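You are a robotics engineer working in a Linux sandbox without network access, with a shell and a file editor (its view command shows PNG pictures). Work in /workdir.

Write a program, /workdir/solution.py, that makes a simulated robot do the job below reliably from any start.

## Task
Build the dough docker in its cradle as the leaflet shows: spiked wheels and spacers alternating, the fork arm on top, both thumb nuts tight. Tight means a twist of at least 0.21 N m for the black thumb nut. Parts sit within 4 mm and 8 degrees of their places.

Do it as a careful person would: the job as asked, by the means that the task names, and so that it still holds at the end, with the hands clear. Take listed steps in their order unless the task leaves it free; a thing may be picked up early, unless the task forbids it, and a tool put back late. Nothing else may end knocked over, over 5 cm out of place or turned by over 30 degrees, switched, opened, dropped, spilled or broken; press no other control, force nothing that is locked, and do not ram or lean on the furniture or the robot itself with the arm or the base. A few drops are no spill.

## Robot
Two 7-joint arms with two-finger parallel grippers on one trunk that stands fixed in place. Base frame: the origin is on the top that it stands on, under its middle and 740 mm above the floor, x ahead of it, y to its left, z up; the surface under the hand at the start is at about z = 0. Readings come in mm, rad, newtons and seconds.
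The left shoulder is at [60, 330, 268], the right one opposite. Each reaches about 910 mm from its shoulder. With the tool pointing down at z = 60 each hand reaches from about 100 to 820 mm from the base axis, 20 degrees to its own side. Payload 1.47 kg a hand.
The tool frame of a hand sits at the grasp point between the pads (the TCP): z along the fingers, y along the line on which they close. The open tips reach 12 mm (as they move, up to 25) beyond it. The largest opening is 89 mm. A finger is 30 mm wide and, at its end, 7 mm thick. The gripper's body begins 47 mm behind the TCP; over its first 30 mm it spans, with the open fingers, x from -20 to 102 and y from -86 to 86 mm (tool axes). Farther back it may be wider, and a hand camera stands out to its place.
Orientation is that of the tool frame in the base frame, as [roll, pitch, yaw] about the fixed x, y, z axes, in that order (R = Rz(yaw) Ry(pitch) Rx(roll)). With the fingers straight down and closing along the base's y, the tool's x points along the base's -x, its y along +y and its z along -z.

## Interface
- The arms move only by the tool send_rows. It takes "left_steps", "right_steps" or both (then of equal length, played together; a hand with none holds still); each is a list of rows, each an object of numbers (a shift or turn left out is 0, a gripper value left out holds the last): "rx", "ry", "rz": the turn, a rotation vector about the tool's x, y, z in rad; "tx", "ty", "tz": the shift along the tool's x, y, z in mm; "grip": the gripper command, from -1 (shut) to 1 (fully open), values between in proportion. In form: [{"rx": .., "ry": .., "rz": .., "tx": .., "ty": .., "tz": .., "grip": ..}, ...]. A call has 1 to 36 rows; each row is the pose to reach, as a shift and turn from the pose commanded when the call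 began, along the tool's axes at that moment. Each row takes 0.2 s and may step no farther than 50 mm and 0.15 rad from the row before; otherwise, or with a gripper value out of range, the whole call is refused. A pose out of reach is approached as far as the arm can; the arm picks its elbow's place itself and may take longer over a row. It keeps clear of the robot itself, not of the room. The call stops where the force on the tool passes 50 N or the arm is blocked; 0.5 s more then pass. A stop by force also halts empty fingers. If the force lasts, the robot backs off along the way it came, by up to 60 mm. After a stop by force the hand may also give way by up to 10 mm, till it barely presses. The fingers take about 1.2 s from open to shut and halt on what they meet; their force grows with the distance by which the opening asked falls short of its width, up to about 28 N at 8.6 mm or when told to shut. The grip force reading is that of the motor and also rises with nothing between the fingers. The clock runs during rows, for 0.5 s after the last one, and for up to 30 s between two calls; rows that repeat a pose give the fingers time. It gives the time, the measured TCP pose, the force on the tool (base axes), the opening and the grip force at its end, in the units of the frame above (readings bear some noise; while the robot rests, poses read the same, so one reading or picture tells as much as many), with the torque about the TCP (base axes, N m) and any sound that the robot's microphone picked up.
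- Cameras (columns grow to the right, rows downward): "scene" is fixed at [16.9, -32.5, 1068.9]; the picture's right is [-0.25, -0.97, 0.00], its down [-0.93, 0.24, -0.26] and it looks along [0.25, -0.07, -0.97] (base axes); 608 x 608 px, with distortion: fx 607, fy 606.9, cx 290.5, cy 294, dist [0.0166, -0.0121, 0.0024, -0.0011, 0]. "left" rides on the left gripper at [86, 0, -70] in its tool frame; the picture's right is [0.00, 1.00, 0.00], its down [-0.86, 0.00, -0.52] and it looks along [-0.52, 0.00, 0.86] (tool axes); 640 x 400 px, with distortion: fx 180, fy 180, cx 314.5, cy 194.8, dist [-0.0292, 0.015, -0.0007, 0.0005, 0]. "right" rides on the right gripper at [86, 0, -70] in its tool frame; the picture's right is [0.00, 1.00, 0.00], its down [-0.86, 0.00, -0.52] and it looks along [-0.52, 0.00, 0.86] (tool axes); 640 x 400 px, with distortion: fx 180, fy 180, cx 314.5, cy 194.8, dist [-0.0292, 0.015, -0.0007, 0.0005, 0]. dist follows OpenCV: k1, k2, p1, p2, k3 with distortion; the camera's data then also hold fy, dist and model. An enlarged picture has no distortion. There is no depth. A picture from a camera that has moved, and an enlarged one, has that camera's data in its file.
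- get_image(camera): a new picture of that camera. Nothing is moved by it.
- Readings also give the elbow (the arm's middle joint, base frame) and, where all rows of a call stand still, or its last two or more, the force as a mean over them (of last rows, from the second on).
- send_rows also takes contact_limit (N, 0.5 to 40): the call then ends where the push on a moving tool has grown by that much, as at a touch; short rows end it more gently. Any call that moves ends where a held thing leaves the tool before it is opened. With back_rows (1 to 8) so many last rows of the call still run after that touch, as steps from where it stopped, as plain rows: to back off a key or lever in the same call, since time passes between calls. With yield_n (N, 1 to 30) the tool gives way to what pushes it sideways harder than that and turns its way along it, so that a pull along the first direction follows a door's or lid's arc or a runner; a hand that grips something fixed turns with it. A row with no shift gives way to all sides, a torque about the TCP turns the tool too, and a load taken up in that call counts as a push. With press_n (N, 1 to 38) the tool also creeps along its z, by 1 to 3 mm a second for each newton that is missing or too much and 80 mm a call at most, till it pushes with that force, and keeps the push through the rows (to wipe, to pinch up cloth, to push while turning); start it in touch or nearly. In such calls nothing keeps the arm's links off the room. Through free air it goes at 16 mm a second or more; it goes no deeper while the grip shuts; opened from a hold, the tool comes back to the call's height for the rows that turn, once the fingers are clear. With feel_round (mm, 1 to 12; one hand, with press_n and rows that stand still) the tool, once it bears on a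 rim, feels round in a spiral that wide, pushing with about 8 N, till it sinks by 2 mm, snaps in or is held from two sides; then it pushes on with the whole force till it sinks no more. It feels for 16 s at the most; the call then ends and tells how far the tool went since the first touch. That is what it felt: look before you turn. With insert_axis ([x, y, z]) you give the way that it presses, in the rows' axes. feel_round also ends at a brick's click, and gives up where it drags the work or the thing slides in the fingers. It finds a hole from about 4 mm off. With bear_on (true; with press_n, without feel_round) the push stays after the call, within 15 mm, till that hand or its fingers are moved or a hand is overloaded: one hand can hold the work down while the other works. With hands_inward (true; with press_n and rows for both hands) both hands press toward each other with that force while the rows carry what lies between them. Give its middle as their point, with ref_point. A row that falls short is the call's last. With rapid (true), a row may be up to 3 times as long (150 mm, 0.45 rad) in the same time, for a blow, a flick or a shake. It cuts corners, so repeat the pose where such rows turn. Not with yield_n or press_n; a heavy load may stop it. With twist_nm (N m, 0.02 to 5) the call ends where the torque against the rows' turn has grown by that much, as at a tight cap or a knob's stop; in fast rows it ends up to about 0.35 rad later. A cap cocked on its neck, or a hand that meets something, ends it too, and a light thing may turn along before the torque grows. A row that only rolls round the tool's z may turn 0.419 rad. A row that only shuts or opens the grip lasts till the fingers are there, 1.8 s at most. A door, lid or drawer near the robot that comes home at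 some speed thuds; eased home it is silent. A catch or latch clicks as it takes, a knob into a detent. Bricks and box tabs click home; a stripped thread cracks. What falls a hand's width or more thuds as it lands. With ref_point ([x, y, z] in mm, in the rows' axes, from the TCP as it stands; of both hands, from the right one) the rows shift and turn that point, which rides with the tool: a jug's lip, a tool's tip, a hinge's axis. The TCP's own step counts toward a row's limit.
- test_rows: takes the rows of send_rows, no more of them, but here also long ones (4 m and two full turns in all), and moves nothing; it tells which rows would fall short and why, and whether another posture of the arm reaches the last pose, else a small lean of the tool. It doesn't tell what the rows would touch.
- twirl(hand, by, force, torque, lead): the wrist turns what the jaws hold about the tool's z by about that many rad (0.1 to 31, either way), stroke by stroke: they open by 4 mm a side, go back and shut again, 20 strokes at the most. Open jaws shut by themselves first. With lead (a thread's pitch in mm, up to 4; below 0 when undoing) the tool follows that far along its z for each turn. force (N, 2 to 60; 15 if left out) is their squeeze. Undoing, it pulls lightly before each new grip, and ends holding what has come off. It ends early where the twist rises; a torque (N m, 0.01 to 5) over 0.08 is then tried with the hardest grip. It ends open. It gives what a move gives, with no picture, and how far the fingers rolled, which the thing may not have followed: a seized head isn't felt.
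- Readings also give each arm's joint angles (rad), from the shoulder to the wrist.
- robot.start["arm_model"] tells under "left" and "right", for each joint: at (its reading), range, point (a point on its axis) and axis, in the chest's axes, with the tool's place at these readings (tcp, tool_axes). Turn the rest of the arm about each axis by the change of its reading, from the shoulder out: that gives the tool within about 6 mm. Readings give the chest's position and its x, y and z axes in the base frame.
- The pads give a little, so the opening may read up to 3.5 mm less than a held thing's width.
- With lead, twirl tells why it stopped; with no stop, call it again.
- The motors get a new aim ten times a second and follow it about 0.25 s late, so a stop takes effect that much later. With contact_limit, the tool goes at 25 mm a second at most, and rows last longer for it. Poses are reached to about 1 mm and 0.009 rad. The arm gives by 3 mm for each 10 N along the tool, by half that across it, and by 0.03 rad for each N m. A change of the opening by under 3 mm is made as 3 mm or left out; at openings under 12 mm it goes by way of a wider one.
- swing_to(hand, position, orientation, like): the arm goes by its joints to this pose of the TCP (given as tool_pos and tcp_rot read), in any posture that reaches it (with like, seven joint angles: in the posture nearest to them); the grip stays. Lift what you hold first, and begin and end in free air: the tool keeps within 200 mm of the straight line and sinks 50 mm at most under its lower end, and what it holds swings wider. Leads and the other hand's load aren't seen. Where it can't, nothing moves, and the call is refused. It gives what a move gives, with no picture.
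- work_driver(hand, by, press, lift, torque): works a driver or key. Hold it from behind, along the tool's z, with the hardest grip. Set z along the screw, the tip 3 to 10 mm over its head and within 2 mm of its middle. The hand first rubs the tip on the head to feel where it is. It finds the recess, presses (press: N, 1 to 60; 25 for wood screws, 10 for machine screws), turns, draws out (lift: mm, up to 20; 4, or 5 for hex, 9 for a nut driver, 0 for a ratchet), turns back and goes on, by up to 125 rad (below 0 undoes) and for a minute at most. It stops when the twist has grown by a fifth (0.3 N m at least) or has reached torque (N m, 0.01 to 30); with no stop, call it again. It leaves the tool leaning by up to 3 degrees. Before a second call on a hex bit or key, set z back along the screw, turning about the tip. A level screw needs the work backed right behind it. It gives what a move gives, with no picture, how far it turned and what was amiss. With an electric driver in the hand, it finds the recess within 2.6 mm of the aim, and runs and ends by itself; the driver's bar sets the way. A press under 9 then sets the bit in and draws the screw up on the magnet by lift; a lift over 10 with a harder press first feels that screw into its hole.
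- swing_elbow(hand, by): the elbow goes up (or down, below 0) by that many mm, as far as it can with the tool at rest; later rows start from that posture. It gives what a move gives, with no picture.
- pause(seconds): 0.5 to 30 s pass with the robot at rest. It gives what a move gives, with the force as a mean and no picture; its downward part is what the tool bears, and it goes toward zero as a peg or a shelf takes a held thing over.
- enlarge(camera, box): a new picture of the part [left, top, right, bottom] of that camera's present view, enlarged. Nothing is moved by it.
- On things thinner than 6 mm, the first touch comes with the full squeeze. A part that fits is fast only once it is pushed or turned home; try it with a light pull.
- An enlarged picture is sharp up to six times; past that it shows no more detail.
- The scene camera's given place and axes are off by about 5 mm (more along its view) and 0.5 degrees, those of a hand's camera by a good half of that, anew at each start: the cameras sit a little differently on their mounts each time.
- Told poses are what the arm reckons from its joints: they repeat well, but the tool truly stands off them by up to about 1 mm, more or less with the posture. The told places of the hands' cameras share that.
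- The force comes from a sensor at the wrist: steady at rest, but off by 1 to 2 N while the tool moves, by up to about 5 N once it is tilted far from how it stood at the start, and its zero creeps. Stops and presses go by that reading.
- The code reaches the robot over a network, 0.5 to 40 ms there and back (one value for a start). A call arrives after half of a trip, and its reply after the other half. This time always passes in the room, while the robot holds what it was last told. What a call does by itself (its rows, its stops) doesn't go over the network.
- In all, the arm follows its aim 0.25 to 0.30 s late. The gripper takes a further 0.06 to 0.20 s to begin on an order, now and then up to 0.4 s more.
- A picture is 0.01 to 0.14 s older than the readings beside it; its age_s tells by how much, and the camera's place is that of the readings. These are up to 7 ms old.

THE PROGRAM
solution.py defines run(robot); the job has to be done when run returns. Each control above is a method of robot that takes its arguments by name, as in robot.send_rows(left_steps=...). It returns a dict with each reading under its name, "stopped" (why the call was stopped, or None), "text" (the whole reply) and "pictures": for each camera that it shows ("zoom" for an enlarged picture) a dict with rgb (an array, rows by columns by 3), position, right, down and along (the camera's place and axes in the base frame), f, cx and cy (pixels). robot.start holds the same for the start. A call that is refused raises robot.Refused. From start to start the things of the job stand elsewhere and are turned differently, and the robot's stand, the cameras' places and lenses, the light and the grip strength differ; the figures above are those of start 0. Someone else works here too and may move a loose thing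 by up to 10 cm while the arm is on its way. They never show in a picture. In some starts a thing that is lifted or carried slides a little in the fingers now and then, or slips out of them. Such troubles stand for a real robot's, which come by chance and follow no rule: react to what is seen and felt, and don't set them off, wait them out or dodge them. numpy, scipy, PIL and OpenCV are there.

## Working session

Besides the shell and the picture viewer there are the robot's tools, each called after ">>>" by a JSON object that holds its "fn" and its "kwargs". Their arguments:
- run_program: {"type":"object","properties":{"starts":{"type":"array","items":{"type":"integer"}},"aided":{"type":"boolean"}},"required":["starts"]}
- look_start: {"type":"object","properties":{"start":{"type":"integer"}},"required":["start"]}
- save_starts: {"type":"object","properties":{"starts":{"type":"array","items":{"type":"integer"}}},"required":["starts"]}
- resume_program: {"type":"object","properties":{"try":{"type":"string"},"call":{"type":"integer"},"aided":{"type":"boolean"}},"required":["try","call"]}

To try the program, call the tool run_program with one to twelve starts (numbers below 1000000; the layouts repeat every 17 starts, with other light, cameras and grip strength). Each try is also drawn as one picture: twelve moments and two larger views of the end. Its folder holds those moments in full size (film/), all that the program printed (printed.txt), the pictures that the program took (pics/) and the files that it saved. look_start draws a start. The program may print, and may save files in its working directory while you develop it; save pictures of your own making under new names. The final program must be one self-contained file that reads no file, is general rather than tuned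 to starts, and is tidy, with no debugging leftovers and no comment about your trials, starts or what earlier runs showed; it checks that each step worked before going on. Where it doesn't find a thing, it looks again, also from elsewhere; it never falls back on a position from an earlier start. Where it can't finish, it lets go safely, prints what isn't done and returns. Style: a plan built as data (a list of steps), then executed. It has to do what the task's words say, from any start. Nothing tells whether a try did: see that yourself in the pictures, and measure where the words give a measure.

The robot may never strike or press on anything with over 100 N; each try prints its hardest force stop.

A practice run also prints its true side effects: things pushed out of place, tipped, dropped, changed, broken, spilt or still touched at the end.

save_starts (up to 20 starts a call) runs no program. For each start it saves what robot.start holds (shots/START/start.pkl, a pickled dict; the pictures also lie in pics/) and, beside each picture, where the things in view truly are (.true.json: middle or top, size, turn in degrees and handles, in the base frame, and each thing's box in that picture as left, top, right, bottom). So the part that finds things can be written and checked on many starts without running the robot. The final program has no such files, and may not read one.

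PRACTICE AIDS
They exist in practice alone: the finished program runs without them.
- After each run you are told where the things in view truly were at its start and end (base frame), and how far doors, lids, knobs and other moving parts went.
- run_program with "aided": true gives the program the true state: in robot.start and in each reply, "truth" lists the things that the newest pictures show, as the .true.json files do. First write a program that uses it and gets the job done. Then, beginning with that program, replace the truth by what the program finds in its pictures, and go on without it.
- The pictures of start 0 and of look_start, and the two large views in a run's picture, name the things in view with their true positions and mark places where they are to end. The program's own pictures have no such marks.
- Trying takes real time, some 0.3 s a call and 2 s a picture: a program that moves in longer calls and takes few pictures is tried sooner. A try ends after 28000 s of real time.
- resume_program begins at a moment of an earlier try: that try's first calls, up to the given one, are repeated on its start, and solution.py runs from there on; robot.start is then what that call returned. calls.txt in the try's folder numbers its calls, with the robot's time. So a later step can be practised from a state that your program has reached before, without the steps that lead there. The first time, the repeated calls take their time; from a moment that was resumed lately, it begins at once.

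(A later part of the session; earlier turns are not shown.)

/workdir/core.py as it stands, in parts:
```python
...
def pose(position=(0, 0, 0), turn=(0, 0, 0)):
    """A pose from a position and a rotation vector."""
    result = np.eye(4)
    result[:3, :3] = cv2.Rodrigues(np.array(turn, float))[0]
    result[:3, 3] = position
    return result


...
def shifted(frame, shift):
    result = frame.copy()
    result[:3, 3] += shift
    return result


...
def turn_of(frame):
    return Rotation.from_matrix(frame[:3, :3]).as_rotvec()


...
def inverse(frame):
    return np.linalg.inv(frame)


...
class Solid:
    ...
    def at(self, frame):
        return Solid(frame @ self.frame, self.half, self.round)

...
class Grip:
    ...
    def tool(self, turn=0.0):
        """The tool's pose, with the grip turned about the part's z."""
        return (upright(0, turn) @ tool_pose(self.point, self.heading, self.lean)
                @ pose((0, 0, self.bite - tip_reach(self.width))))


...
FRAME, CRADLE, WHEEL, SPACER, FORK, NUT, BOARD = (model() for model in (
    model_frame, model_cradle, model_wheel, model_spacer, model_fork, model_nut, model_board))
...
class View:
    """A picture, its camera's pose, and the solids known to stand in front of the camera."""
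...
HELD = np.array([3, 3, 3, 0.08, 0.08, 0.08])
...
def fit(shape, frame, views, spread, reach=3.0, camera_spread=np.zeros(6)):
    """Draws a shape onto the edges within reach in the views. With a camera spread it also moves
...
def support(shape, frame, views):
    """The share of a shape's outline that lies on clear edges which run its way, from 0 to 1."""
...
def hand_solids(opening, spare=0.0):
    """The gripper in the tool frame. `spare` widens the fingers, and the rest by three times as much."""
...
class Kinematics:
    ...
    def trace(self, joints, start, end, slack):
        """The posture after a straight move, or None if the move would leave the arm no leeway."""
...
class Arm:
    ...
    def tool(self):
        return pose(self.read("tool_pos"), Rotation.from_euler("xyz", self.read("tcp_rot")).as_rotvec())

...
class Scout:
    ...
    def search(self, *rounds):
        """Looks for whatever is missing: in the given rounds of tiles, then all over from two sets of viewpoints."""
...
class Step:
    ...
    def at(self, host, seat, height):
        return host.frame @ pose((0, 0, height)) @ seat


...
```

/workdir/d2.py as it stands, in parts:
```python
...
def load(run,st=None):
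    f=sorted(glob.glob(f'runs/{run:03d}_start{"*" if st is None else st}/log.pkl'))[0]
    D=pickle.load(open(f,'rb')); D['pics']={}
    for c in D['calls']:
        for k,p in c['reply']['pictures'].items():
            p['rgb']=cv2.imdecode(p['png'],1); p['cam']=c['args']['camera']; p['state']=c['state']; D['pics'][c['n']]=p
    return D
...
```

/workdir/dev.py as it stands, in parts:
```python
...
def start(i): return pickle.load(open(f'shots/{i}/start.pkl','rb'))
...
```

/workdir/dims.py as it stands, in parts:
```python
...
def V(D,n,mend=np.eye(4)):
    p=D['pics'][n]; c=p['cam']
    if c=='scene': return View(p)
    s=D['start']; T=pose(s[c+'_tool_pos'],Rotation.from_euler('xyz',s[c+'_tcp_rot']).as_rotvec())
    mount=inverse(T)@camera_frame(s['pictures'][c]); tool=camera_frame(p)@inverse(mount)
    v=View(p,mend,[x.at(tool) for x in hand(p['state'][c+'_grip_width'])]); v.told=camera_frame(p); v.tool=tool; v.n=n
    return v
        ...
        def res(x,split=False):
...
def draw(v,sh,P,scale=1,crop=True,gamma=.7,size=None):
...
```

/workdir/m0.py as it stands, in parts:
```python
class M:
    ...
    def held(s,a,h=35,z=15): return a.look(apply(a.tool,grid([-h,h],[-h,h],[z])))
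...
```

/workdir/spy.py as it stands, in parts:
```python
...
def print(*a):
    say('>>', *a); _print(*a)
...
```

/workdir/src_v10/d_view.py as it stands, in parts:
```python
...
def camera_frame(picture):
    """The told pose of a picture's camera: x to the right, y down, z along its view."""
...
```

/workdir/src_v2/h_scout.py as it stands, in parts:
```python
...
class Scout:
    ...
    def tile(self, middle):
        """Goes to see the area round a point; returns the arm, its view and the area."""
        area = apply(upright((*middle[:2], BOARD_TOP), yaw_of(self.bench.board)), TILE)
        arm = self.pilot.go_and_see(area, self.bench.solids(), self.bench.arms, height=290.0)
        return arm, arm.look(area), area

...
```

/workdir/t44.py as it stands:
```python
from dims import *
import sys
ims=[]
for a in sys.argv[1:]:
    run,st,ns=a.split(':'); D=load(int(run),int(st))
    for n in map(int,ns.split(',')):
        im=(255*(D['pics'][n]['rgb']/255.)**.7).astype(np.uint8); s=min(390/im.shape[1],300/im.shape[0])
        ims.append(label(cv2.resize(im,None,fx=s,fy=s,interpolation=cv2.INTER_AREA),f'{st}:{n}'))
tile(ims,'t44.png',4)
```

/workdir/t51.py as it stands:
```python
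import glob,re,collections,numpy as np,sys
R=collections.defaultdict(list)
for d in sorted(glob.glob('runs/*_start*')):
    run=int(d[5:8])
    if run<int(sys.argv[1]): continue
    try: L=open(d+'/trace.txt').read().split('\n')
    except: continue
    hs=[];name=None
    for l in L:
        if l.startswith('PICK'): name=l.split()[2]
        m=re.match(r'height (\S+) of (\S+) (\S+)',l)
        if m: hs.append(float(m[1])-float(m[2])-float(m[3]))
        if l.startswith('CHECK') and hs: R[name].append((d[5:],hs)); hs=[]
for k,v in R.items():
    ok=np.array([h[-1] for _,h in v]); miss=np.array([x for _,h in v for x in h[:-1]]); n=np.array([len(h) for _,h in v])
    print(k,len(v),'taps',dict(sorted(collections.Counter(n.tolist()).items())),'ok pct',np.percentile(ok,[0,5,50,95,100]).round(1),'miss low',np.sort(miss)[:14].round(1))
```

View /workdir/t61.png

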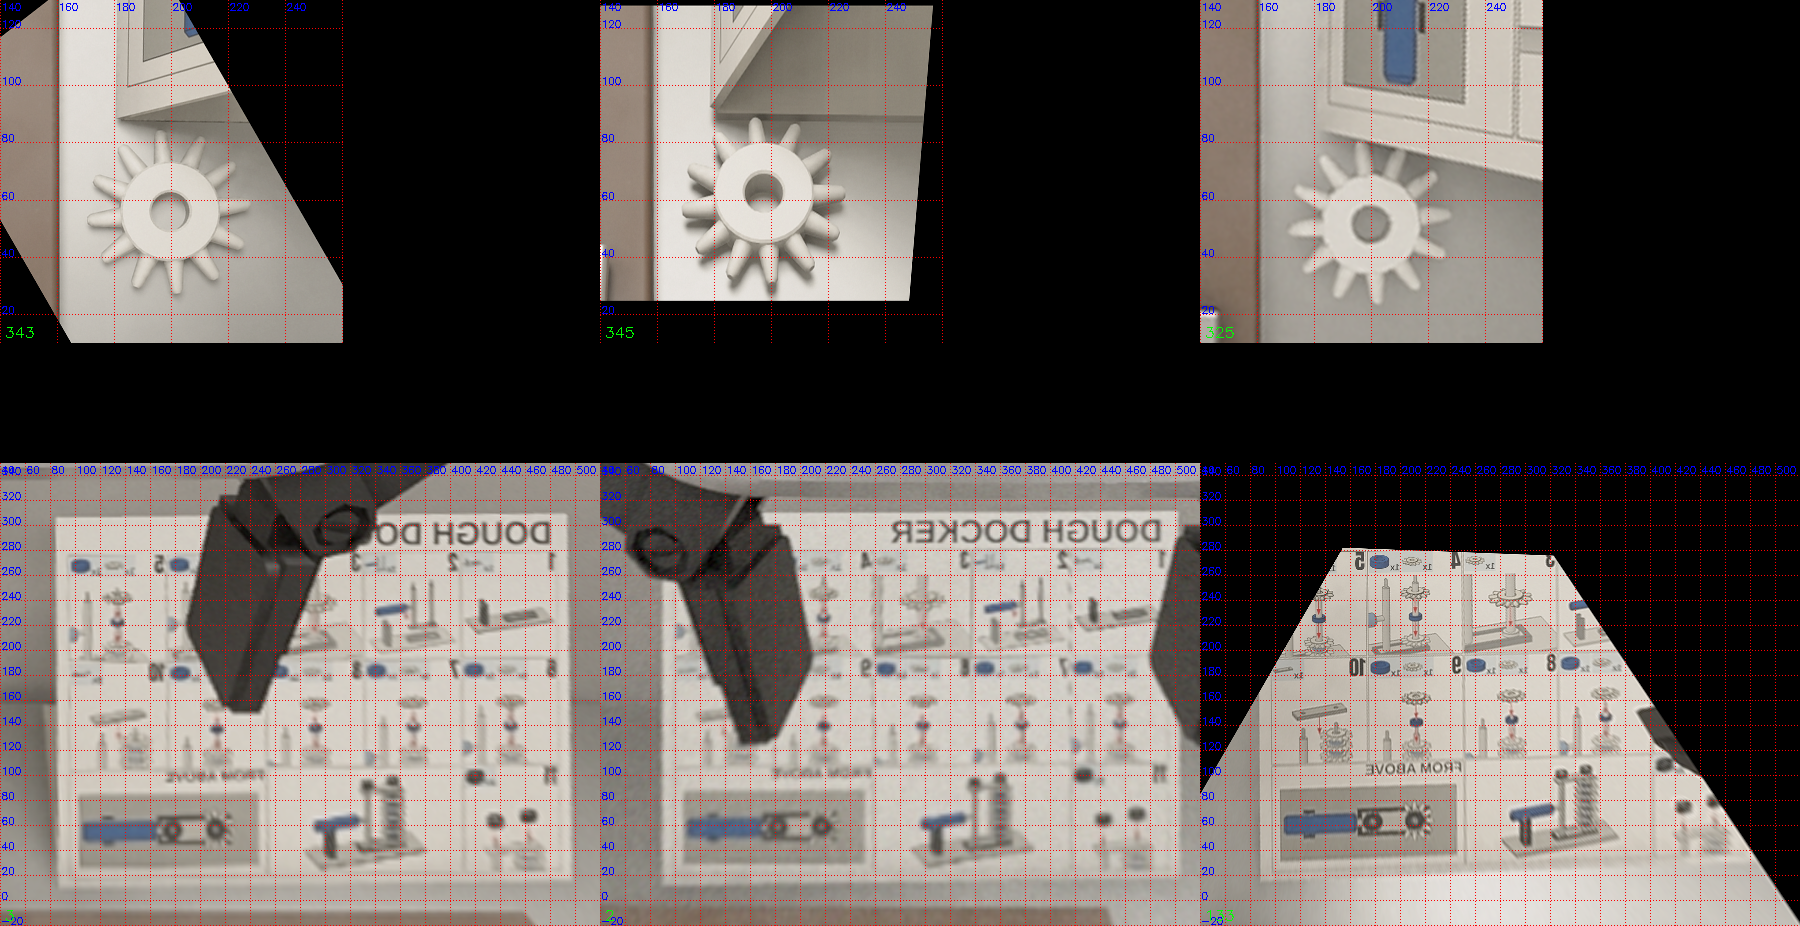

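```bash
cd /workdir && cat e8.py; awk '/CHECK fork/{p=1} p' runs/041_start137/trace.txt | grep -E "PICK|held|>>|LAY|EXAMINE|height|CHECK|enlarge" | awk '/enlarge/{e=$1;next}{print e, $0}' | cut -c1-170; echo; grep -E "^CALIB|^LEVEL" runs/041_start137/trace.txt | cut -c1-200
```

```text
def run(robot):
    readings = dict(robot.start)
    bench = Bench(robot.start, [Arm(robot, readings, name) for name in ("right", "left")])
    pilot = Pilot(bench); scout = Scout(robot, bench, pilot); fitter = Fitter(bench, pilot, scout)
    bench.board = upright((303.94, -170.93, 14)); pilot.choose_parking(); scout.surveyed = True
    for arm, (p, r) in zip(bench.arms, (((2.41, -0.43, -0.2), (0.14, -0.09, 0)), ((-0.47, -0.53, 1.63), (-0.21, 0.15, 0.1)))):
        arm.mend = inverse(arm.mount) @ pose((0, 0, 0.55)) @ arm.mount @ pose(p, np.radians(r))
    cradle = upright((300.6, -226.5, 22.5), math.radians(36.5))
    bench.things.append(Thing(FRAME, cradle @ SEAT)); bench.built.append(Thing(CRADLE, inverse(SEAT)))
    plan = make_plan()
    for step in plan[1:12]: bench.built.append(Thing(step.shape, step.seat))
    bench.add(Thing(WHEEL, upright((404.95, 195.3, 31)))); bench.add(Thing(FORK, upright((360.5, -460.5, 29), math.pi / 2)))
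    bench.add(Thing(NUT, upright((214.7, 106.6, 23)))); bench.add(Thing(NUT, upright((170.7, 240.8, 23))))
    bench.holders += [s.at(upright((419.5, -465.75, 18), -math.pi / 2)) for s in FRAME.holder]
    scout.note(SPACER, *scout.examine(SPACER, pose(EXP)))
    global ATTEMPTS; ATTEMPTS = 2
    fitter.accomplish(plan[12])
    fitter.withdraw()
EXP = (137, -402, 12)
 CHECK fork arm on the studs 0.72 [ 0.16 -0.54 -0.03] [ 0.    0.23 -0.2 ]
 PICK right thumb nut [226.8  86.4  22.3] heading -105 tilt 0 [ 0.    0.   20.66] 30.0
#638 held 0.48 [ 0.1   0.31 19.94] by [-0.33  0.16 -0.74] [-0.08  0.03 -0.  ]
#638 >> Trouble with the thumb nut tight on the axle: the thumb nut cannot be made out in the fingers.
#638 LAY [ 475.46 -110.41   23.31] tilt 0
#650 EXAMINE thumb nut 0.74 [ 475.19 -110.83   23.42] yaw -14.8 tilt 0.6
#650 PICK right thumb nut [ 475.19 -110.83   22.3 ] heading -120 tilt 0 [ 0.    0.   20.66] 30.0
#665 held 0.49 [ 0.15  0.22 20.35] by [ 0.    0.24 -0.39] [0.56 0.41 0.  ]
#665 >> Trouble with the thumb nut tight on the axle: the thumb nut cannot be made out in the fingers.
#665 LAY [ 475.46 -110.41   23.3 ] tilt 0
#677 EXAMINE thumb nut 0.82 [ 475.19 -109.85   23.68] yaw -75.1 tilt 0.2
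#677 PICK right thumb nut [ 475.19 -109.85   22.3 ] heading -120 tilt 0 [ 0.    0.   20.66] 30.0
#692 held 0.49 [ 0.58  0.36 20.07] by [ 0.18  0.54 -0.07] [-0.74  0.27  0.  ]
#692 >> Trouble with the thumb nut tight on the axle: the thumb nut cannot be made out in the fingers.
#692 LAY [ 475.46 -110.41   23.31] tilt 0
#704 EXAMINE thumb nut 0.86 [ 475.64 -111.     23.84] yaw -75.2 tilt 0.5
#704 PICK right thumb nut [ 475.64 -111.     22.3 ] heading -120 tilt 0 [ 0.    0.   20.66] 30.0
#719 held 0.5 [ 0.26  0.39 20.6 ] by [ 0.11  0.61 -0.24] [-0.32  0.37  0.  ]
#719 >> Trouble with the thumb nut tight on the axle: the thumb nut cannot be made out in the fingers.
#719 LAY [ 475.46 -110.41   23.31] tilt 0
#731 EXAMINE thumb nut 0.87 [ 475.   -111.49   23.52] yaw -74.8 tilt 0.5
#731 PICK right thumb nut [ 475.   -111.49   22.3 ] heading -120 tilt 0 [ 0.    0.   20.66] 30.0
#746 held 0.49 [ 0.48  0.32 20.32] by [ 0.31  0.11 -0.55] [0.05 0.42 0.  ]
#746 >> Trouble with the thumb nut tight on the axle: the thumb nut cannot be made out in the fingers.
#746 LAY [ 475.46 -110.41   23.32] tilt 0
#758 EXAMINE thumb nut 0.85 [ 475.09 -110.74   23.38] yaw -74.9 tilt 0.5
#758 PICK right thumb nut [ 475.09 -110.74   22.3 ] heading -120 tilt 0 [ 0.    0.   20.66] 30.0
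#773 held 0.51 [ 0.38  0.35 19.9 ] by [ 0.39  0.12 -0.67] [-0.09  0.59 -0.  ]
#773 height 6.99 of 0.0 6.0 (-0.2, 0) at [-0.11 -0.61]
#790 CHECK thumb nut tight on the axle 0.81 [-1.62  0.48  0.03] [0.08 0.12 0.  ]
#790 PICK left thumb nut [183.67 218.53  16.23] heading -14 tilt 26 [-9.   -0.   20.66] 30.0
#797 LAY [255.73 129.84  24.47] tilt 11
#816 EXAMINE thumb nut 0.86 [256.96 132.09  24.27] yaw 90.5 tilt 0.9
#816 PICK right thumb nut [256.96 132.09  22.3 ] heading -119 tilt 0 [ 0.   -0.   20.66] 30.0
#832 held 0.8 [ 0.75  0.55 19.79] by [ 1.12  0.84 -0.53] [-0.51  0.62  0.  ]
#832 height 10.62 of 0.0 6.0 (-0.2, 0) at [0.2  0.07]
#836 held 0.81 [ 0.57  0.49 19.56] by [-0.19 -0.06 -0.22] [-0.24  0.16  0.  ]
#836 height 6.73 of 0.0 6.0 (0.6, 0) at [ 0.3  -0.37]
#853 CHECK thumb nut tight on the post 0.8 [ 0.56 -0.3   0.12] [-0.22  0.02  0.  ]
#853 >> The dough docker is built.

CALIBRATE right [0.91, 0.86] [ 516.27 -243.4    23.  ] tilt 0.67 [ 1.08  0.92 -3.15] [-0.2  -0.27 -0.07]
CALIBRATE left [0.86, 0.8] [ 516.73 -242.98   23.  ] tilt 0.70 [ 1.7   4.63 -4.36] [-0.1   0.32 -0.63]
LEVEL 2.4524020574433347 [-0.   -2.33  1.54  3.56  2.76  2.12  4.76  1.98  2.52  2.27  3.    2.79  2.49  2.42  1.76  2.71  5.33]
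```

```bash
cd /workdir && awk '/CHECK spiked wheel 5/{p=1} /CHECK spiked wheel 6/{p=0} p' runs/041_start136/trace.txt | grep -E "PICK|held|>>|LAY|EXAMINE|height|CHECK|enlarge|DRAG" | awk '/enlarge/{e=$1;next}{print e, $0}' | cut -c1-150 | head -70; python3 t51.py 41 | tail -20
```

```text
 CHECK spiked wheel 5 on the axle 0.75 [-0.14  0.47 -0.04] [-0.1   0.07 -0.14]
 PICK right spacer [ 115.48 -524.65    4.5 ] heading 105 tilt 15 [10.5   0.   22.38] 25.0
#543 LAY [ 185.9  -570.2    19.55] tilt 0
#566 EXAMINE spacer 0.87 [ 186.43 -569.86   18.47] yaw 14.7 tilt 0.9
#566 PICK right spacer [ 186.43 -569.86   18.5 ] heading 120 tilt 0 [-0.   -0.   21.88] 25.0
#583 held 0.72 [ 2.22  0.14 20.33] by [ 2.06 -0.31 -1.96] [ 1.96  4.   -0.02]
#583 height 42.68 of 0.0 0.0 (-0.2, 0) at [-0.36 -0.25]
#590 held 0.77 [ 2.89 -0.02 19.43] by [ 0.67 -0.16 -0.9 ] [-0.02  3.28  0.1 ]
#590 height 43.37 of 0.5 0.0 (0.6, 0) at [ 1.12 -0.32]
#597 held 0.74 [ 3.17  0.01 19.07] by [ 0.28  0.03 -0.36] [-0.26  0.37  0.04]
#597 height 43.62 of 0.8 0.0 (-1.0, 0) at [-0.63 -0.42]
#604 held 0.72 [ 3.7   0.06 18.61] by [ 0.54  0.05 -0.46] [-0.87  2.2   0.17]
#604 height 44.07 of 1.0 0.0 (-0.2, 0) at [ 0.37 -0.09]
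#611 held 0.77 [ 3.44  0.05 18.36] by [-0.26 -0.01 -0.24] [ 0.59  1.93 -0.1 ]
#611 height 44.29 of 1.2 0.0 (-0.2, 0.8) at [0.42 0.74]
#618 held 0.79 [ 3.78  0.01 18.07] by [ 0.34 -0.04 -0.29] [0.04 4.2  0.04]
#618 height 60.57 of 1.0 0.0 (-0.2, -0.8) at [-0.07 -0.63]
#625 held 0.78 [ 3.9   0.04 17.41] by [ 0.12  0.03 -0.67] [-0.41  0.4   0.12]
#625 height 44.02 of 1.5 0.0 (1.4, 0) at [1.14 0.27]
#632 held 0.78 [ 3.99 -0.02 17.88] by [ 0.08 -0.05  0.48] [0.01 0.6  0.  ]
#632 height 60.65 of 1.0 0.0 (-1.8, 0) at [-1.65  0.09]
#639 held 0.77 [ 4.1   0.04 17.73] by [ 0.12  0.05 -0.15] [ 0.02  0.14 -0.  ]
#639 height 43.58 of 1.1 0.0 (0.6, 0.9) at [1.04 0.77]
#646 held 0.78 [ 3.86  0.   17.71] by [-0.24 -0.04 -0.02] [-0.21  0.71  0.07]
#646 height 60.6 of 1.1 0.0 (-1.0, -0.9) at [-0.23 -1.08]
#653 held 0.77 [ 3.32 -0.06 18.18] by [-0.54 -0.07  0.47] [ 1.19 -0.06 -0.38]
#653 height 43.22 of 0.8 0.0 (0.6, -0.9) at [ 0.61 -0.78]
#660 held 0.77 [ 3.69 -0.09 17.85] by [ 0.37 -0.02 -0.33] [-0.43  0.95  0.17]
#660 height 60.19 of 1.0 0.0 (-1.0, 0.9) at [-0.91  0.7 ]
#667 held 0.78 [ 3.74  0.06 17.69] by [ 0.05  0.15 -0.16] [-0.5   0.8   0.19]
#667 height 43.24 of 1.0 0.0 (2.2, 0) at [ 2.31 -0.18]
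#674 held 0.76 [ 2.56 -0.05 18.96] by [-1.17 -0.11  1.28] [-0.31 -1.31  0.09]
#674 height 59.47 of 0.3 0.0 (-2.6, 0) at [-1.31 -0.31]
#681 held 0.8 [ 2.4  -0.16 19.22] by [-0.17 -0.11  0.26] [-0.1   0.06  0.03]
#681 height 42.02 of 0.1 0.0 (0, 1.7) at [0.78 1.  ]
#688 held 0.87 [ 0.41 -0.43 21.31] by [-1.99 -0.28  2.09] [ 0.38 -1.03 -0.15]
#688 height 40.64 of 0.0 0.0 (0, -1.7) at [ 0.72 -1.61]
#688 >> Trouble with the spacer 5 on the axle: the spacer does not go onto its place.
#688 LAY [ 245.45 -110.14   23.24] tilt 1
#706 EXAMINE spacer 0.91 [ 246.02 -110.37   18.  ] yaw 134.6 tilt 0.4
#706 PICK right spacer [ 246.02 -110.37   18.5 ] heading -135 tilt 0 [-0.   -0.   21.88] 25.0
#723 held 0.85 [-1.15 -0.27 22.86] by [-0.77 -0.22  0.96] [ 0.26 -0.13 -0.04]
#723 height -0.97 of 0.0 0.0 (-0.2, 0) at [-0.05 -0.5 ]
#733 CHECK spacer 5 on the axle 0.89 [ 0.58 -0.55 -0.19] [-0.16  0.02 -0.  ]
#733 PICK right spiked wheel [315.59 196.59  31.  ] heading -105 tilt 0 [ 0.    0.   16.81] 54.7
#750 held 0.81 [-0.67 -0.46 16.79] by [-0.25 -0.26  0.02] [-0.38  0.01 -0.11]
#750 height -0.25 of 0.0 0.0 (-0.2, 0) at [ 0.13 -0.4 ]
spiked 83 taps {1: 79, 2: 3, 3: 1} ok pct [-4.4 -1.6 -0.1  0.5  0.6] miss low [29.4 30.7 43.3 44.  44.8]
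spacer 72 taps {1: 59, 2: 3, 3: 6, 7: 2, 13: 1, 17: 1} ok pct [-2.1 -1.2 -0.2  0.6  2. ] miss low [19.4 20.8 23.2 38.5 39.4 40.6 41.9 42.2 42.4 42.5 42.5 42.7 42.8 42.8]
fork 11 taps {1: 10, 2: 1} ok pct [-1.  -0.9  0.2  1.2  1.4] miss low [17.3]
thumb 22 taps {1: 21, 2: 1} ok pct [-3.3 -0.4  0.5  1.   1.1] miss low [4.6]
```

```bash
cd /workdir && cat > t62.py <<'EOF'
import glob,re,sys
for f in sorted(sum((glob.glob(f'runs/{r:03d}_*/trace.txt') for r in map(int,sys.argv[1:])),[])):
    seq=[];e=''
    for l in open(f):
        if 'enlarge' in l: e=l.split()[0]
        if l.startswith('PICK'): seq=[]; pick=l.split('heading')[1].split()[0]+l.split()[1][0]
        if l.startswith('held'): h=l.split(); held=re.findall(r'-?\d+\.?\d*',l)
        if l.startswith('height'):
            n=re.findall(r'-?\d+\.\d*',l.split(' at ')[1]); seq.append(f"{e}[h{float(l.split()[1])-float(l.split()[3]):.0f} at {float(n[0]):.1f},{float(n[1]):.1f} s{held[0]} x{float(held[1]):.1f} r{float(held[8]):.0f}]")
        if l.startswith('CHECK') and len(seq)>2: print(f[5:17],l[6:16],pick,' '.join(seq))
EOF
python3 t62.py 41 38 | cut -c1-700; python3 t44.py 41:136:583,618,681,688 41:137:638,773,832 41:136:723
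```

```text
038_start122 spacer 3 o 150r #293[h47 at 0.0,-0.2 s0.76 x-1.7 r-0] #300[h48 at 0.8,-0.1 s0.74 x-1.6 r0] #307[h-0 at -0.5,-0.3 s0.78 x-1.9 r-1]
038_start123 frame in t -90r #164[h9 at 0.7,0.4 s0.88 x-36.8 r0] #168[h5 at 1.1,-0.4 s0.87 x-36.5 r0] #172[h1 at -0.2,0.3 s0.87 x-34.0 r2]
038_start124 spacer 3 o 135r #269[h50 at 0.3,0.2 s0.75 x1.6 r4] #273[h50 at 1.0,0.6 s0.77 x1.8 r-0] #277[h50 at 0.0,0.7 s0.77 x2.5 r1] #281[h50 at 0.3,0.2 s0.77 x1.9 r-0] #285[h50 at 0.5,1.3 s0.76 x2.6 r1] #289[h50 at 0.7,-0.9 s0.79 x2.4 r-1] #293[h0 at 2.0,-0.1 s0.77 x2.2 r-0]
038_start125 frame in t -90r #131[h9 at -0.2,-0.4 s0.9 x-40.3 r-2] #135[h4 at 0.4,-0.2 s0.87 x-40.5 r-0] #139[h0 at -0.0,-0.5 s0.88 x-37.2 r3]
038_start125 thumb nut  -120r #530[h11 at 0.8,1.3 s0.85 x0.7 r0] #534[h11 at 0.8,1.1 s0.84 x0.6 r0] #538[h11 at -1.3,0.8 s0.88 x0.9 r0] #542[h10 at 0.0,0.6 s0.87 x0.9 r-0] #546[h11 at -0.1,1.8 s0.87 x0.7 r0] #550[h6 at -0.6,-0.3 s0.88 x0.6 r-0]
038_start126 spacer 2 o 165r #223[h48 at 0.3,-0.2 s0.78 x-0.6 r-0] #227[h49 at 0.7,-0.6 s0.77 x-0.7 r-0] #231[h-0 at -0.5,-0.2 s0.74 x-0.6 r0]
038_start126 spacer 6 o 135r #429[h20 at 0.1,-0.1 s0.79 x-0.7 r-0] #433[h21 at 1.1,-0.4 s0.79 x-0.9 r-0] #437[h-1 at -0.4,0.1 s0.82 x-0.7 r-0]
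038_start131 frame in t -90r #169[h5 at 0.3,0.2 s0.72 x-16.0 r-2] #173[h10 at 0.1,-0.1 s0.75 x-17.2 r2] #177[h10 at -1.1,0.1 s0.76 x-17.1 r-0] #181[h3 at -0.1,0.2 s0.75 x-16.8 r-0] #185[h10 at -0.0,1.5 s0.76 x-16.9 r-0] #189[h9 at 0.4,-0.9 s0.76 x-16.1 r1] #193[h6 at 1.2,0.1 s0.73 x-16.1 r-1] #197[h11 at -1.3,0.7 s0.77 x-15.2 r1] #201[h9 at 1.7,1.0 s0.77 x-14.8 r0] #205[h12 at -1.4,-0.8 s0.77 x-14.1 r0] #209[h8 at 1.3,-0.3 s0.76 x-14.1 r0] #213[h4 at -0.4,0.8 s0.77 x-13.5 r0] #217[h8 at 2.7,0.4 s0.78 x-13.9 r-0] #221[h11 at -2.7,0.3 s0.77 x-12.7 r0] #225[h11 at 0.1,1.6 s0.77 x-12.6 r1] #229[h10 at 0.5,-1.8 s0.75 x-12.8 r0] #239[h10 at -0.6,0.5 s0.79 x-15.7 r0] #243[h2 at 0.5,-0.2 s0.79 x-15.
038_start132 spacer 1 o 165r #186[h50 at -0.1,0.3 s0.75 x0.6 r4] #190[h51 at 1.0,0.2 s0.73 x1.7 r-1] #194[h-0 at -0.7,0.3 s0.87 x-1.7 r-3]
038_start132 spacer 3 o 120r #303[h49 at 0.6,0.3 s0.76 x0.8 r3] #307[h50 at 0.8,0.4 s0.75 x2.2 r3] #311[h67 at -0.6,0.4 s0.73 x2.9 r-1] #315[h50 at 0.6,0.2 s0.73 x3.0 r0] #319[h-0 at -0.3,0.8 s0.86 x-0.4 r-2]
038_start132 spacer 5 o 135r #428[h42 at -0.3,0.1 s0.75 x1.0 r3] #432[h39 at 0.4,0.3 s0.84 x-1.6 r-4] #436[h-1 at -1.1,0.5 s0.83 x-1.2 r0]
038_start134 spacer 2 o 165r #295[h50 at -0.4,0.7 s0.77 x0.6 r3] #299[h45 at 0.5,0.1 s0.9 x-1.0 r-4] #303[h1 at -0.9,0.5 s0.9 x-0.6 r0]
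038_start134 spacer 3 o 150r #350[h49 at 0.1,0.5 s0.76 x1.1 r4] #354[h49 at 0.6,0.5 s0.74 x2.0 r1] #358[h49 at -1.1,0.6 s0.74 x2.1 r0] #362[h0 at 0.0,0.0 s0.81 x0.5 r-3]
038_start134 spacer 4 o 150r #404[h50 at -0.7,0.6 s0.78 x1.3 r4] #408[h50 at 0.4,0.4 s0.77 x1.7 r-0] #412[h51 at -0.8,0.2 s0.74 x1.9 r1] #416[h50 at -0.5,0.2 s0.72 x2.1 r-0] #420[h49 at 0.1,0.9 s0.81 x-0.5 r-3] #424[h50 at -0.2,-1.4 s0.77 x1.1 r2] #428[h24 at 2.0,-0.3 s0.77 x1.6 r1] #432[h67 at -2.0,-0.1 s0.77 x1.9 r0] #436[h50 at 0.6,0.5 s0.74 x2.4 r0] #440[h51 at -0.6,-1.5 s0.74 x2.3 r0] #444[h50 at 1.3,-1.2 s0.76 x2.3 r1] #448[h-1 at -1.0,0.2 s0.88 x-0.9 r-5]
038_start134 spacer 5 o 135r #493[h42 at 0.1,0.4 s0.78 x1.1 r3] #497[h43 at 0.6,0.4 s0.76 x1.3 r0] #501[h43 at -1.2,-0.0 s0.72 x2.1 r1] #505[h42 at -0.4,0.8 s0.75 x1.1 r-2] #509[h42 at -0.9,1.0 s0.75 x1.7 r1] #513[h43 at -0.2,-0.8 s0.73 x1.9 r1] #517[h43 at 1.0,-0.1 s0.73 x2.2 r0] #521[h60 at -2.3,0.2 s0.71 x3.0 r1] #525[h43 at 0.5,1.4 s0.71 x2.8 r0] #529[h60 at -1.2,-0.4 s0.72 x2.7 r0] #533[h43 at 0.1,-0.7 s0.74 x1.7 r-1] #537[h43 at -1.1,1.2 s0.73 x2.0 r0] #541[h2 at 2.3,-0.1 s0.75 x1.2 r-1]
038_start135 spacer 2 o 165r #222[h48 at 0.3,0.3 s0.9 x0.0 r-0] #226[h48 at 0.9,0.2 s0.92 x0.1 r0] #230[h-0 at -1.1,-0.3 s0.92 x0.1 r-0]
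038_start135 spacer 6 o 150r #427[h20 at 0.1,0.2 s0.88 x0.4 r-0] #431[h20 at 0.7,0.1 s0.88 x0.6 r-0] #435[h-1 at -0.8,0.1 s0.9 x0.5 r-1]
041_start136 spacer 2 o 135r #283[h51 at -0.3,-0.1 s0.74 x1.4 r4] #290[h49 at 0.9,-0.5 s0.78 x0.2 r-2] #297[h-0 at -0.6,-0.1 s0.84 x-0.4 r-2]
041_start136 spacer 4 o 135r #458[h50 at 0.0,-0.6 s0.73 x1.8 r4] #465[h50 at 1.2,-0.9 s0.74 x2.3 r0] #472[h50 at -0.2,0.1 s0.72 x2.3 r1] #479[h50 at 0.3,-0.5 s0.73 x2.4 r1] #486[h50 at -0.0,0.3 s0.75 x2.2 r-0] #493[h50 at 0.2,-1.6 s0.75 x2.2 r-0] #500[h-0 at 2.0,-0.3 s0.76 x2.7 r1]
041_start143 spacer 3 o 150r #270[h51 at -0.1,0.0 s0.78 x0.8 r4] #274[h51 at 0.7,0.1 s0.75 x1.0 r0] #278[h51 at -0.7,-0.0 s0.77 x1.5 r1] #282[h51 at 0.0,0.2 s0.78 x1.0 r0] #286[h51 at 0.2,0.9 s0.77 x1.3 r-0] #290[h51 at -0.1,-0.4 s0.78 x1.4 r-0] #294[h0 at 1.8,0.1 s0.77 x0.8 r-0]
041_start143 spacer 5 o 135r #378[h43 at 0.1,-0.0 s0.8 x0.8 r4] #382[h43 at 0.1,0.0 s0.78 x1.1 r1] #386[h44 at -0.7,-0.2 s0.76 x1.2 r0] #390[h43 at 0.4,-0.1 s0.76 x1.3 r-0] #394[h43 at -0.8,0.8 s0.77 x0.7 r-1] #398[h43 at -0.6,-0.5 s0.77 x1.2 r0] #402[h43 at 0.8,0.4 s0.77 x1.3 r1] #406[h60 at -1.9,0.2 s0.76 x1.1 r-0] #410[h43 at 0.3,0.9 s0.76 x1.6 r0] #414[h43 at -0.8,-0.8 s0.77 x1.5 r0] #418[h43 at 0.6,-0.5 s0.77 x1.4 r1] #422[h43 at -0.8,1.2 s0.76 x1.7 r0] #426[h2 at 2.4,0.0 s0.75 x1.8 r0]
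041_start147 spacer 1 o -165r #190[h49 at 0.1,0.2 s0.84 x-0.7 r-0] #194[h49 at 0.5,0.2 s0.88 x-0.6 r-0] #198[h0 at -0.9,0.4 s0.88 x-0.5 r0]
041_start150 spacer 4 o -105r #352[h49 at -0.6,0.5 s0.86 x-0.9 r-0] #356[h49 at 0.3,0.4 s0.83 x-0.8 r-0] #360[h-0 at -1.1,0.2 s0.87 x-0.7 r0]
041_start150 spiked whe -135r #453[h29 at 0.4,0.2 s0.8 x0.1 r0] #457[h31 at 1.2,0.6 s0.81 x0.3 r-0] #461[h-2 at -0.3,-0.3 s0.79 x0.0 r0]
041_start150 spacer 6 o 150r #507[h19 at -0.1,0.7 s0.84 x-0.5 r-0] #511[h21 at 0.7,0.8 s0.88 x-0.9 r-0] #515[h-2 at -0.3,0.7 s0.86 x-0.6 r-0]
041_start151 spacer 4 o 150r #429[h49 at -0.2,0.6 s0.89 x-0.7 r-1] #433[h50 at 0.7,0.8 s0.91 x-0.6 r-0] #437[h-0 at -1.3,0.6 s0.89 x-0.7 r-0]
041_start151 spacer 5 o 135r #494[h39 at 0.1,0.7 s0.89 x-0.7 r-1] #498[h39 at 0.8,0.7 s0.88 x-0.3 r-3] #502[h-1 at -0.5,0.7 s0.9 x-0.6 r-2]
```

View /workdir/t44.png

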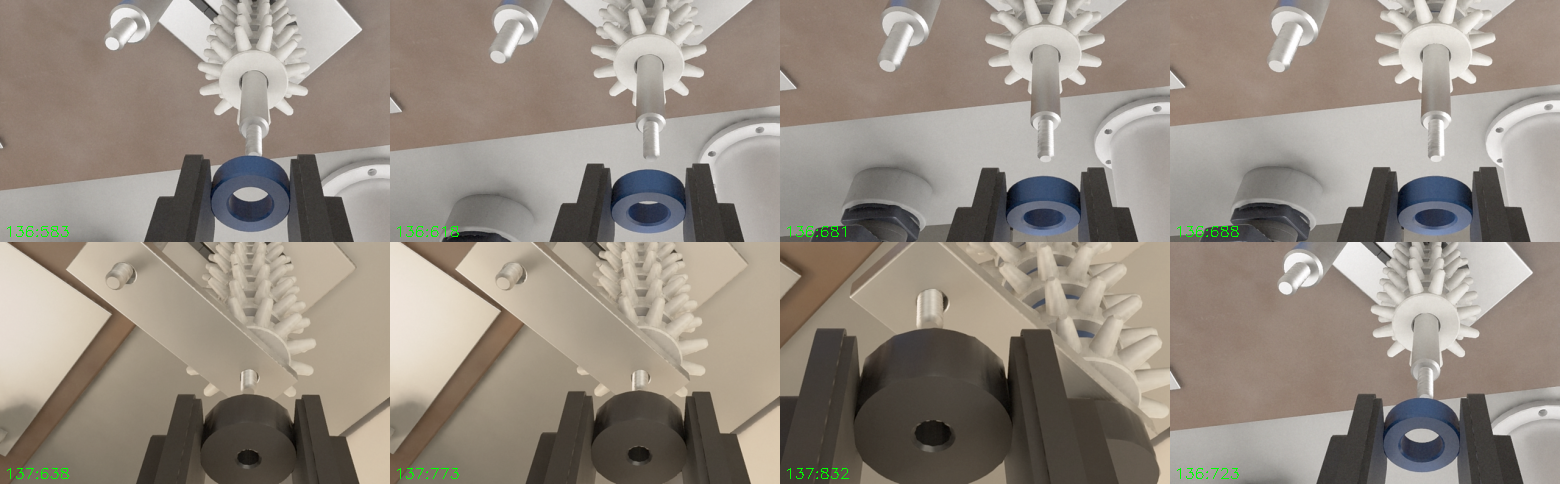

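```bash
cd /workdir && sed -n 90,140p src/d_view.py; cat > held_cases.py <<'EOF'
# collect the held-part sightings of runs -> held.pkl
from dims import *
import sys
num=lambda s:[float(x) for x in re.findall(r'-?\d+\.?\d*(?:e-?\d+)?',s)]
out=[]
for run in map(int,sys.argv[1:]):
  for f in sorted(glob.glob(f'runs/{run:03d}_*/trace.txt')):
    st=int(re.search(r'start(\d+)',f)[1]); D=load(run,st); mend={}; s=D['start']
    for l in open(f):
        if l.startswith('CALIBRATE'):
            v=num(l); mend[l.split()[1]]=pose(v[6:9],np.radians(v[9:12]))
        if l.startswith('LEVEL'):
            for c in mend:
                T=pose(s[c+'_tool_pos'],Rotation.from_euler('xyz',s[c+'_tcp_rot']).as_rotvec()); m=inverse(T)@camera_frame(s['pictures'][c])
                mend[c]=inverse(m)@pose((0,0,num(l)[0]))@m@mend[c]
        if 'enlarge' in l: n=int(l.split()[0][1:])
        if l.startswith('PICK'): kind=l.split()[2]; k=0; group=[]
        if l.startswith('held'):
            p=D['pics'][n]; c=dict(run=run,st=st,n=n,kind=kind,k=k,held=num(l),pic={q:p[q] for q in p if q not in('png','state')},mend=mend[p['cam']],tool=V(D,n).tool,w=p['state'][p['cam']+'_grip_width'],group=group); k+=1
            c['pic']['rgb']=p['png']; out.append(c); group.append(c)
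        if l.startswith('height') and kind!='frame':
            v=num(l); c['ok']=v[0]<v[1]+v[2]+2.5; c['at']=v[-2:]
pickle.dump(out,open('held.pkl','wb')); print(len(out))
EOF
python3 held_cases.py 38 41
```

```text
        return self.eye + (point - self.eye) * (height - self.eye[2]) / (point[2] - self.eye[2])

    def from_above(self, xs, ys, height):
        """The picture redrawn on a level lattice (rows along y), and where it is valid."""
        points = grid(xs, ys, [height])
        pixels = self.project(points).reshape(len(xs), len(ys), 2).transpose(1, 0, 2)
        return lookup(self.blur(0)[0], pixels), self.shows(points).reshape(len(xs), len(ys)).T

    def outline(self, shape, frame):
        """The visible edge points of a shape, and the way across the edge at each."""
        edges = placed(frame, shape.edges)
        across = np.cross(edges[:, 3:6], unit(edges[:, :3] - self.eye))
        seen = np.linalg.norm(across, axis=1) > 0.15
        across = unit(across + 1e-9)
        points = edges[:, :3] + across * edges[:, 6:]
        seen &= self.shows(points)
        for solid in shape.solids:
            seen &= ~solid.at(frame).hides(self.eye, points, -0.25)
        return points, across, seen

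    def edges_near(self, points, across, reach):
        """For each point, how far across the likeliest edge lies, and how clear it is from 0 to 1."""
        grain = self.grain(points.mean(0))
        step = max(reach / 8, grain / 2)
        image, sigma = self.blur(0.8 * step / grain)
        offsets = np.arange(-10, 11) * step
        profile = lookup(image, self.project(points[:, None] + across[:, None] * offsets[:, None]))
        slope = np.linalg.norm(profile[:, 2:] - profile[:, :-2], axis=-1)
        contrast = slope * (sigma + 0.5) * grain / step / (profile.mean((1, 2))[:, None] + 20)
        clear = (contrast ** 2 / (contrast ** 2 + FAINT_EDGE ** 2))[:, 1:-1]
        before, here, after = slope[:, :-2], slope[:, 1:-1], slope[:, 2:]
        peaks = (here > before) & (here >= after)
        where = offsets[2:-2] + step * (before - after) / np.minimum(2 * (before + after) - 4 * here, -1e-6)
        merit = peaks * clear * np.sqrt(here) * np.exp(-(offsets[2:-2] / (6 * step)) ** 2)
        best = np.arange(len(points)), merit.argmax(1)
        return (where * peaks)[best], (clear * peaks)[best]

    def agreement(self, shape, frame, shifts, scale):
        """For each shift of a shape, how well the picture's edges run along its outline, up to 1."""
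        points, across, seen = self.outline(shape, frame)
        if seen.sum() < 8:
            return np.zeros(len(shifts))
        points, along = points[seen], np.cross(unit(points - self.eye), across)[seen]
        image, sigma = self.blur(scale / self.grain(frame[:3, 3]))
        if sigma not in self.slants:
            self.slants[sigma] = slant_field(image, sigma)
        wanted = slant(self.project(points + 0.1 * along) - self.project(points))
        found = lookup(self.slants[sigma], self.project(points + shifts[:, None]))
        return np.einsum("spk,pk->s", found, wanted) / max(len(points), 0.3 * len(seen))

Traceback (most recent call last):
  File "/workdir/held_cases.py", line 16, in <module>
    if 'enlarge' in l: n=int(l.split()[0][1:])
                         ~~~^^^^^^^^^^^^^^^^^^
ValueError: invalid literal for int() with base 10: 'IME'
```

```bash
cd /workdir && sed -i "s/if 'enlarge' in l: n=/if l[0]=='#' and 'enlarge' in l: n=/" held_cases.py && python3 held_cases.py 38 41 && cat > t63.py <<'EOF'
from dims import *
C=pickle.load(open('held.pkl','rb'))
def mk(c):
    p=dict(c['pic']); p['rgb']=cv2.imdecode(p['rgb'],1)
    return View(p,c['mend'],[s.at(c['tool']) for s in hand_solids(c['w'])])
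def nominal(sh,c):
    return c['tool']@inverse(sh.grips[0].tool())
if __name__=='__main__':
    ims=[]
    for st,n in ((136,583),(143,378),(134,493),(124,269)):
        c=next(c for c in C if c['st']==st and c['n']==n); v=mk(c); res=[]
        for dx in (-2,-1,0,1,2):
            for dz in (-1.5,0,1.5):
                g=shifted(nominal(SPACER,c),c['tool'][:3,:3]@(dx,0,dz)); f=fit(SPACER,g,[v],HELD,2.0)[0]
                res.append((support(SPACER,f,[v]),(inverse(c['tool'])@f)[:3,3],np.degrees(c['tool'][:3,:3].T@turn_of(f@inverse(g))),f,(dx,dz)))
        print(st,n,c['held'][:4],c['held'][7:])
        for r in res: print('  ',r[4],round(r[0],2),r[1],r[2][:2]) if st==136 else None
        for r in (min(res,key=lambda r:-r[2][1]),max(res,key=lambda r:r[0])):
            print('   show',round(r[0],2),r[1],r[2][:2]); ims.append(draw(v,SPACER,r[3],size=(390,390),gamma=.55))
    tile(ims,'t63.png',4)
EOF
python3 t63.py
```

```text
582
136 583 [0.72, 2.22, 0.14, 20.33] [1.96, 4.0, -0.02]
   (-2, -1.5) 0.71 [ 1.54  0.16 20.18] [-1.13  4.06]
   (-2, 0) 0.79 [ 0.18  0.32 21.77] [-1.28  1.49]
   (-2, 1.5) 0.83 [-0.06  0.4  22.16] [-0.18 -0.26]
   (-1, -1.5) 0.83 [ 0.07  0.42 22.01] [ 0.16 -0.02]
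   (-1, 0) 0.82 [ 0.03  0.42 22.05] [0.41 0.05]
   (-1, 1.5) 0.83 [ 0.04  0.39 22.06] [-0.11 -0.22]
   (0, -1.5) 0.74 [ 1.6   0.08 20.31] [-2.65  2.84]
   (0, 0) 0.83 [ 0.08  0.4  22.02] [-0.16 -0.17]
   (0, 1.5) 0.83 [ 0.03  0.4  22.07] [-0.15 -0.23]
   (1, -1.5) 0.83 [ 0.15  0.4  21.94] [-0.17 -0.09]
   (1, 0) 0.83 [ 0.1   0.4  21.99] [-0.11 -0.13]
   (1, 1.5) 0.83 [ 0.11  0.39 21.99] [-0.14 -0.14]
   (2, -1.5) 0.73 [ 1.23  0.13 20.75] [-2.31  1.94]
   (2, 0) 0.83 [ 0.12  0.4  21.97] [-0.16 -0.11]
   (2, 1.5) 0.25 [ 0.83 -1.05 25.14] [-3.28  3.63]
   show 0.71 [ 1.54  0.16 20.18] [-1.13  4.06]
   show 0.83 [ 0.04  0.39 22.06] [-0.11 -0.22]
143 378 [0.8, 0.78, -0.12, 20.67] [-2.28, 3.73, -0.01]
   show 0.85 [-0.97 -1.01 22.79] [0.05 0.17]
   show 0.85 [-1.13 -0.98 22.96] [ 0.01 -0.14]
134 493 [0.78, 1.07, 0.16, 20.24] [-2.32, 2.89, 0.04]
   show 0.75 [ 1.28  0.32 19.7 ] [-1.65  4.48]
   show 0.86 [-0.91  0.67 22.17] [-0.08 -0.32]
124 269 [0.75, 1.64, 1.46, 19.83] [0.08, 4.41, -0.03]
   show 0.59 [-0.84  0.01 24.46] [ 2.15 11.96]
   show 0.89 [-0.82  0.92 22.39] [ 0.04 -0.21]
```

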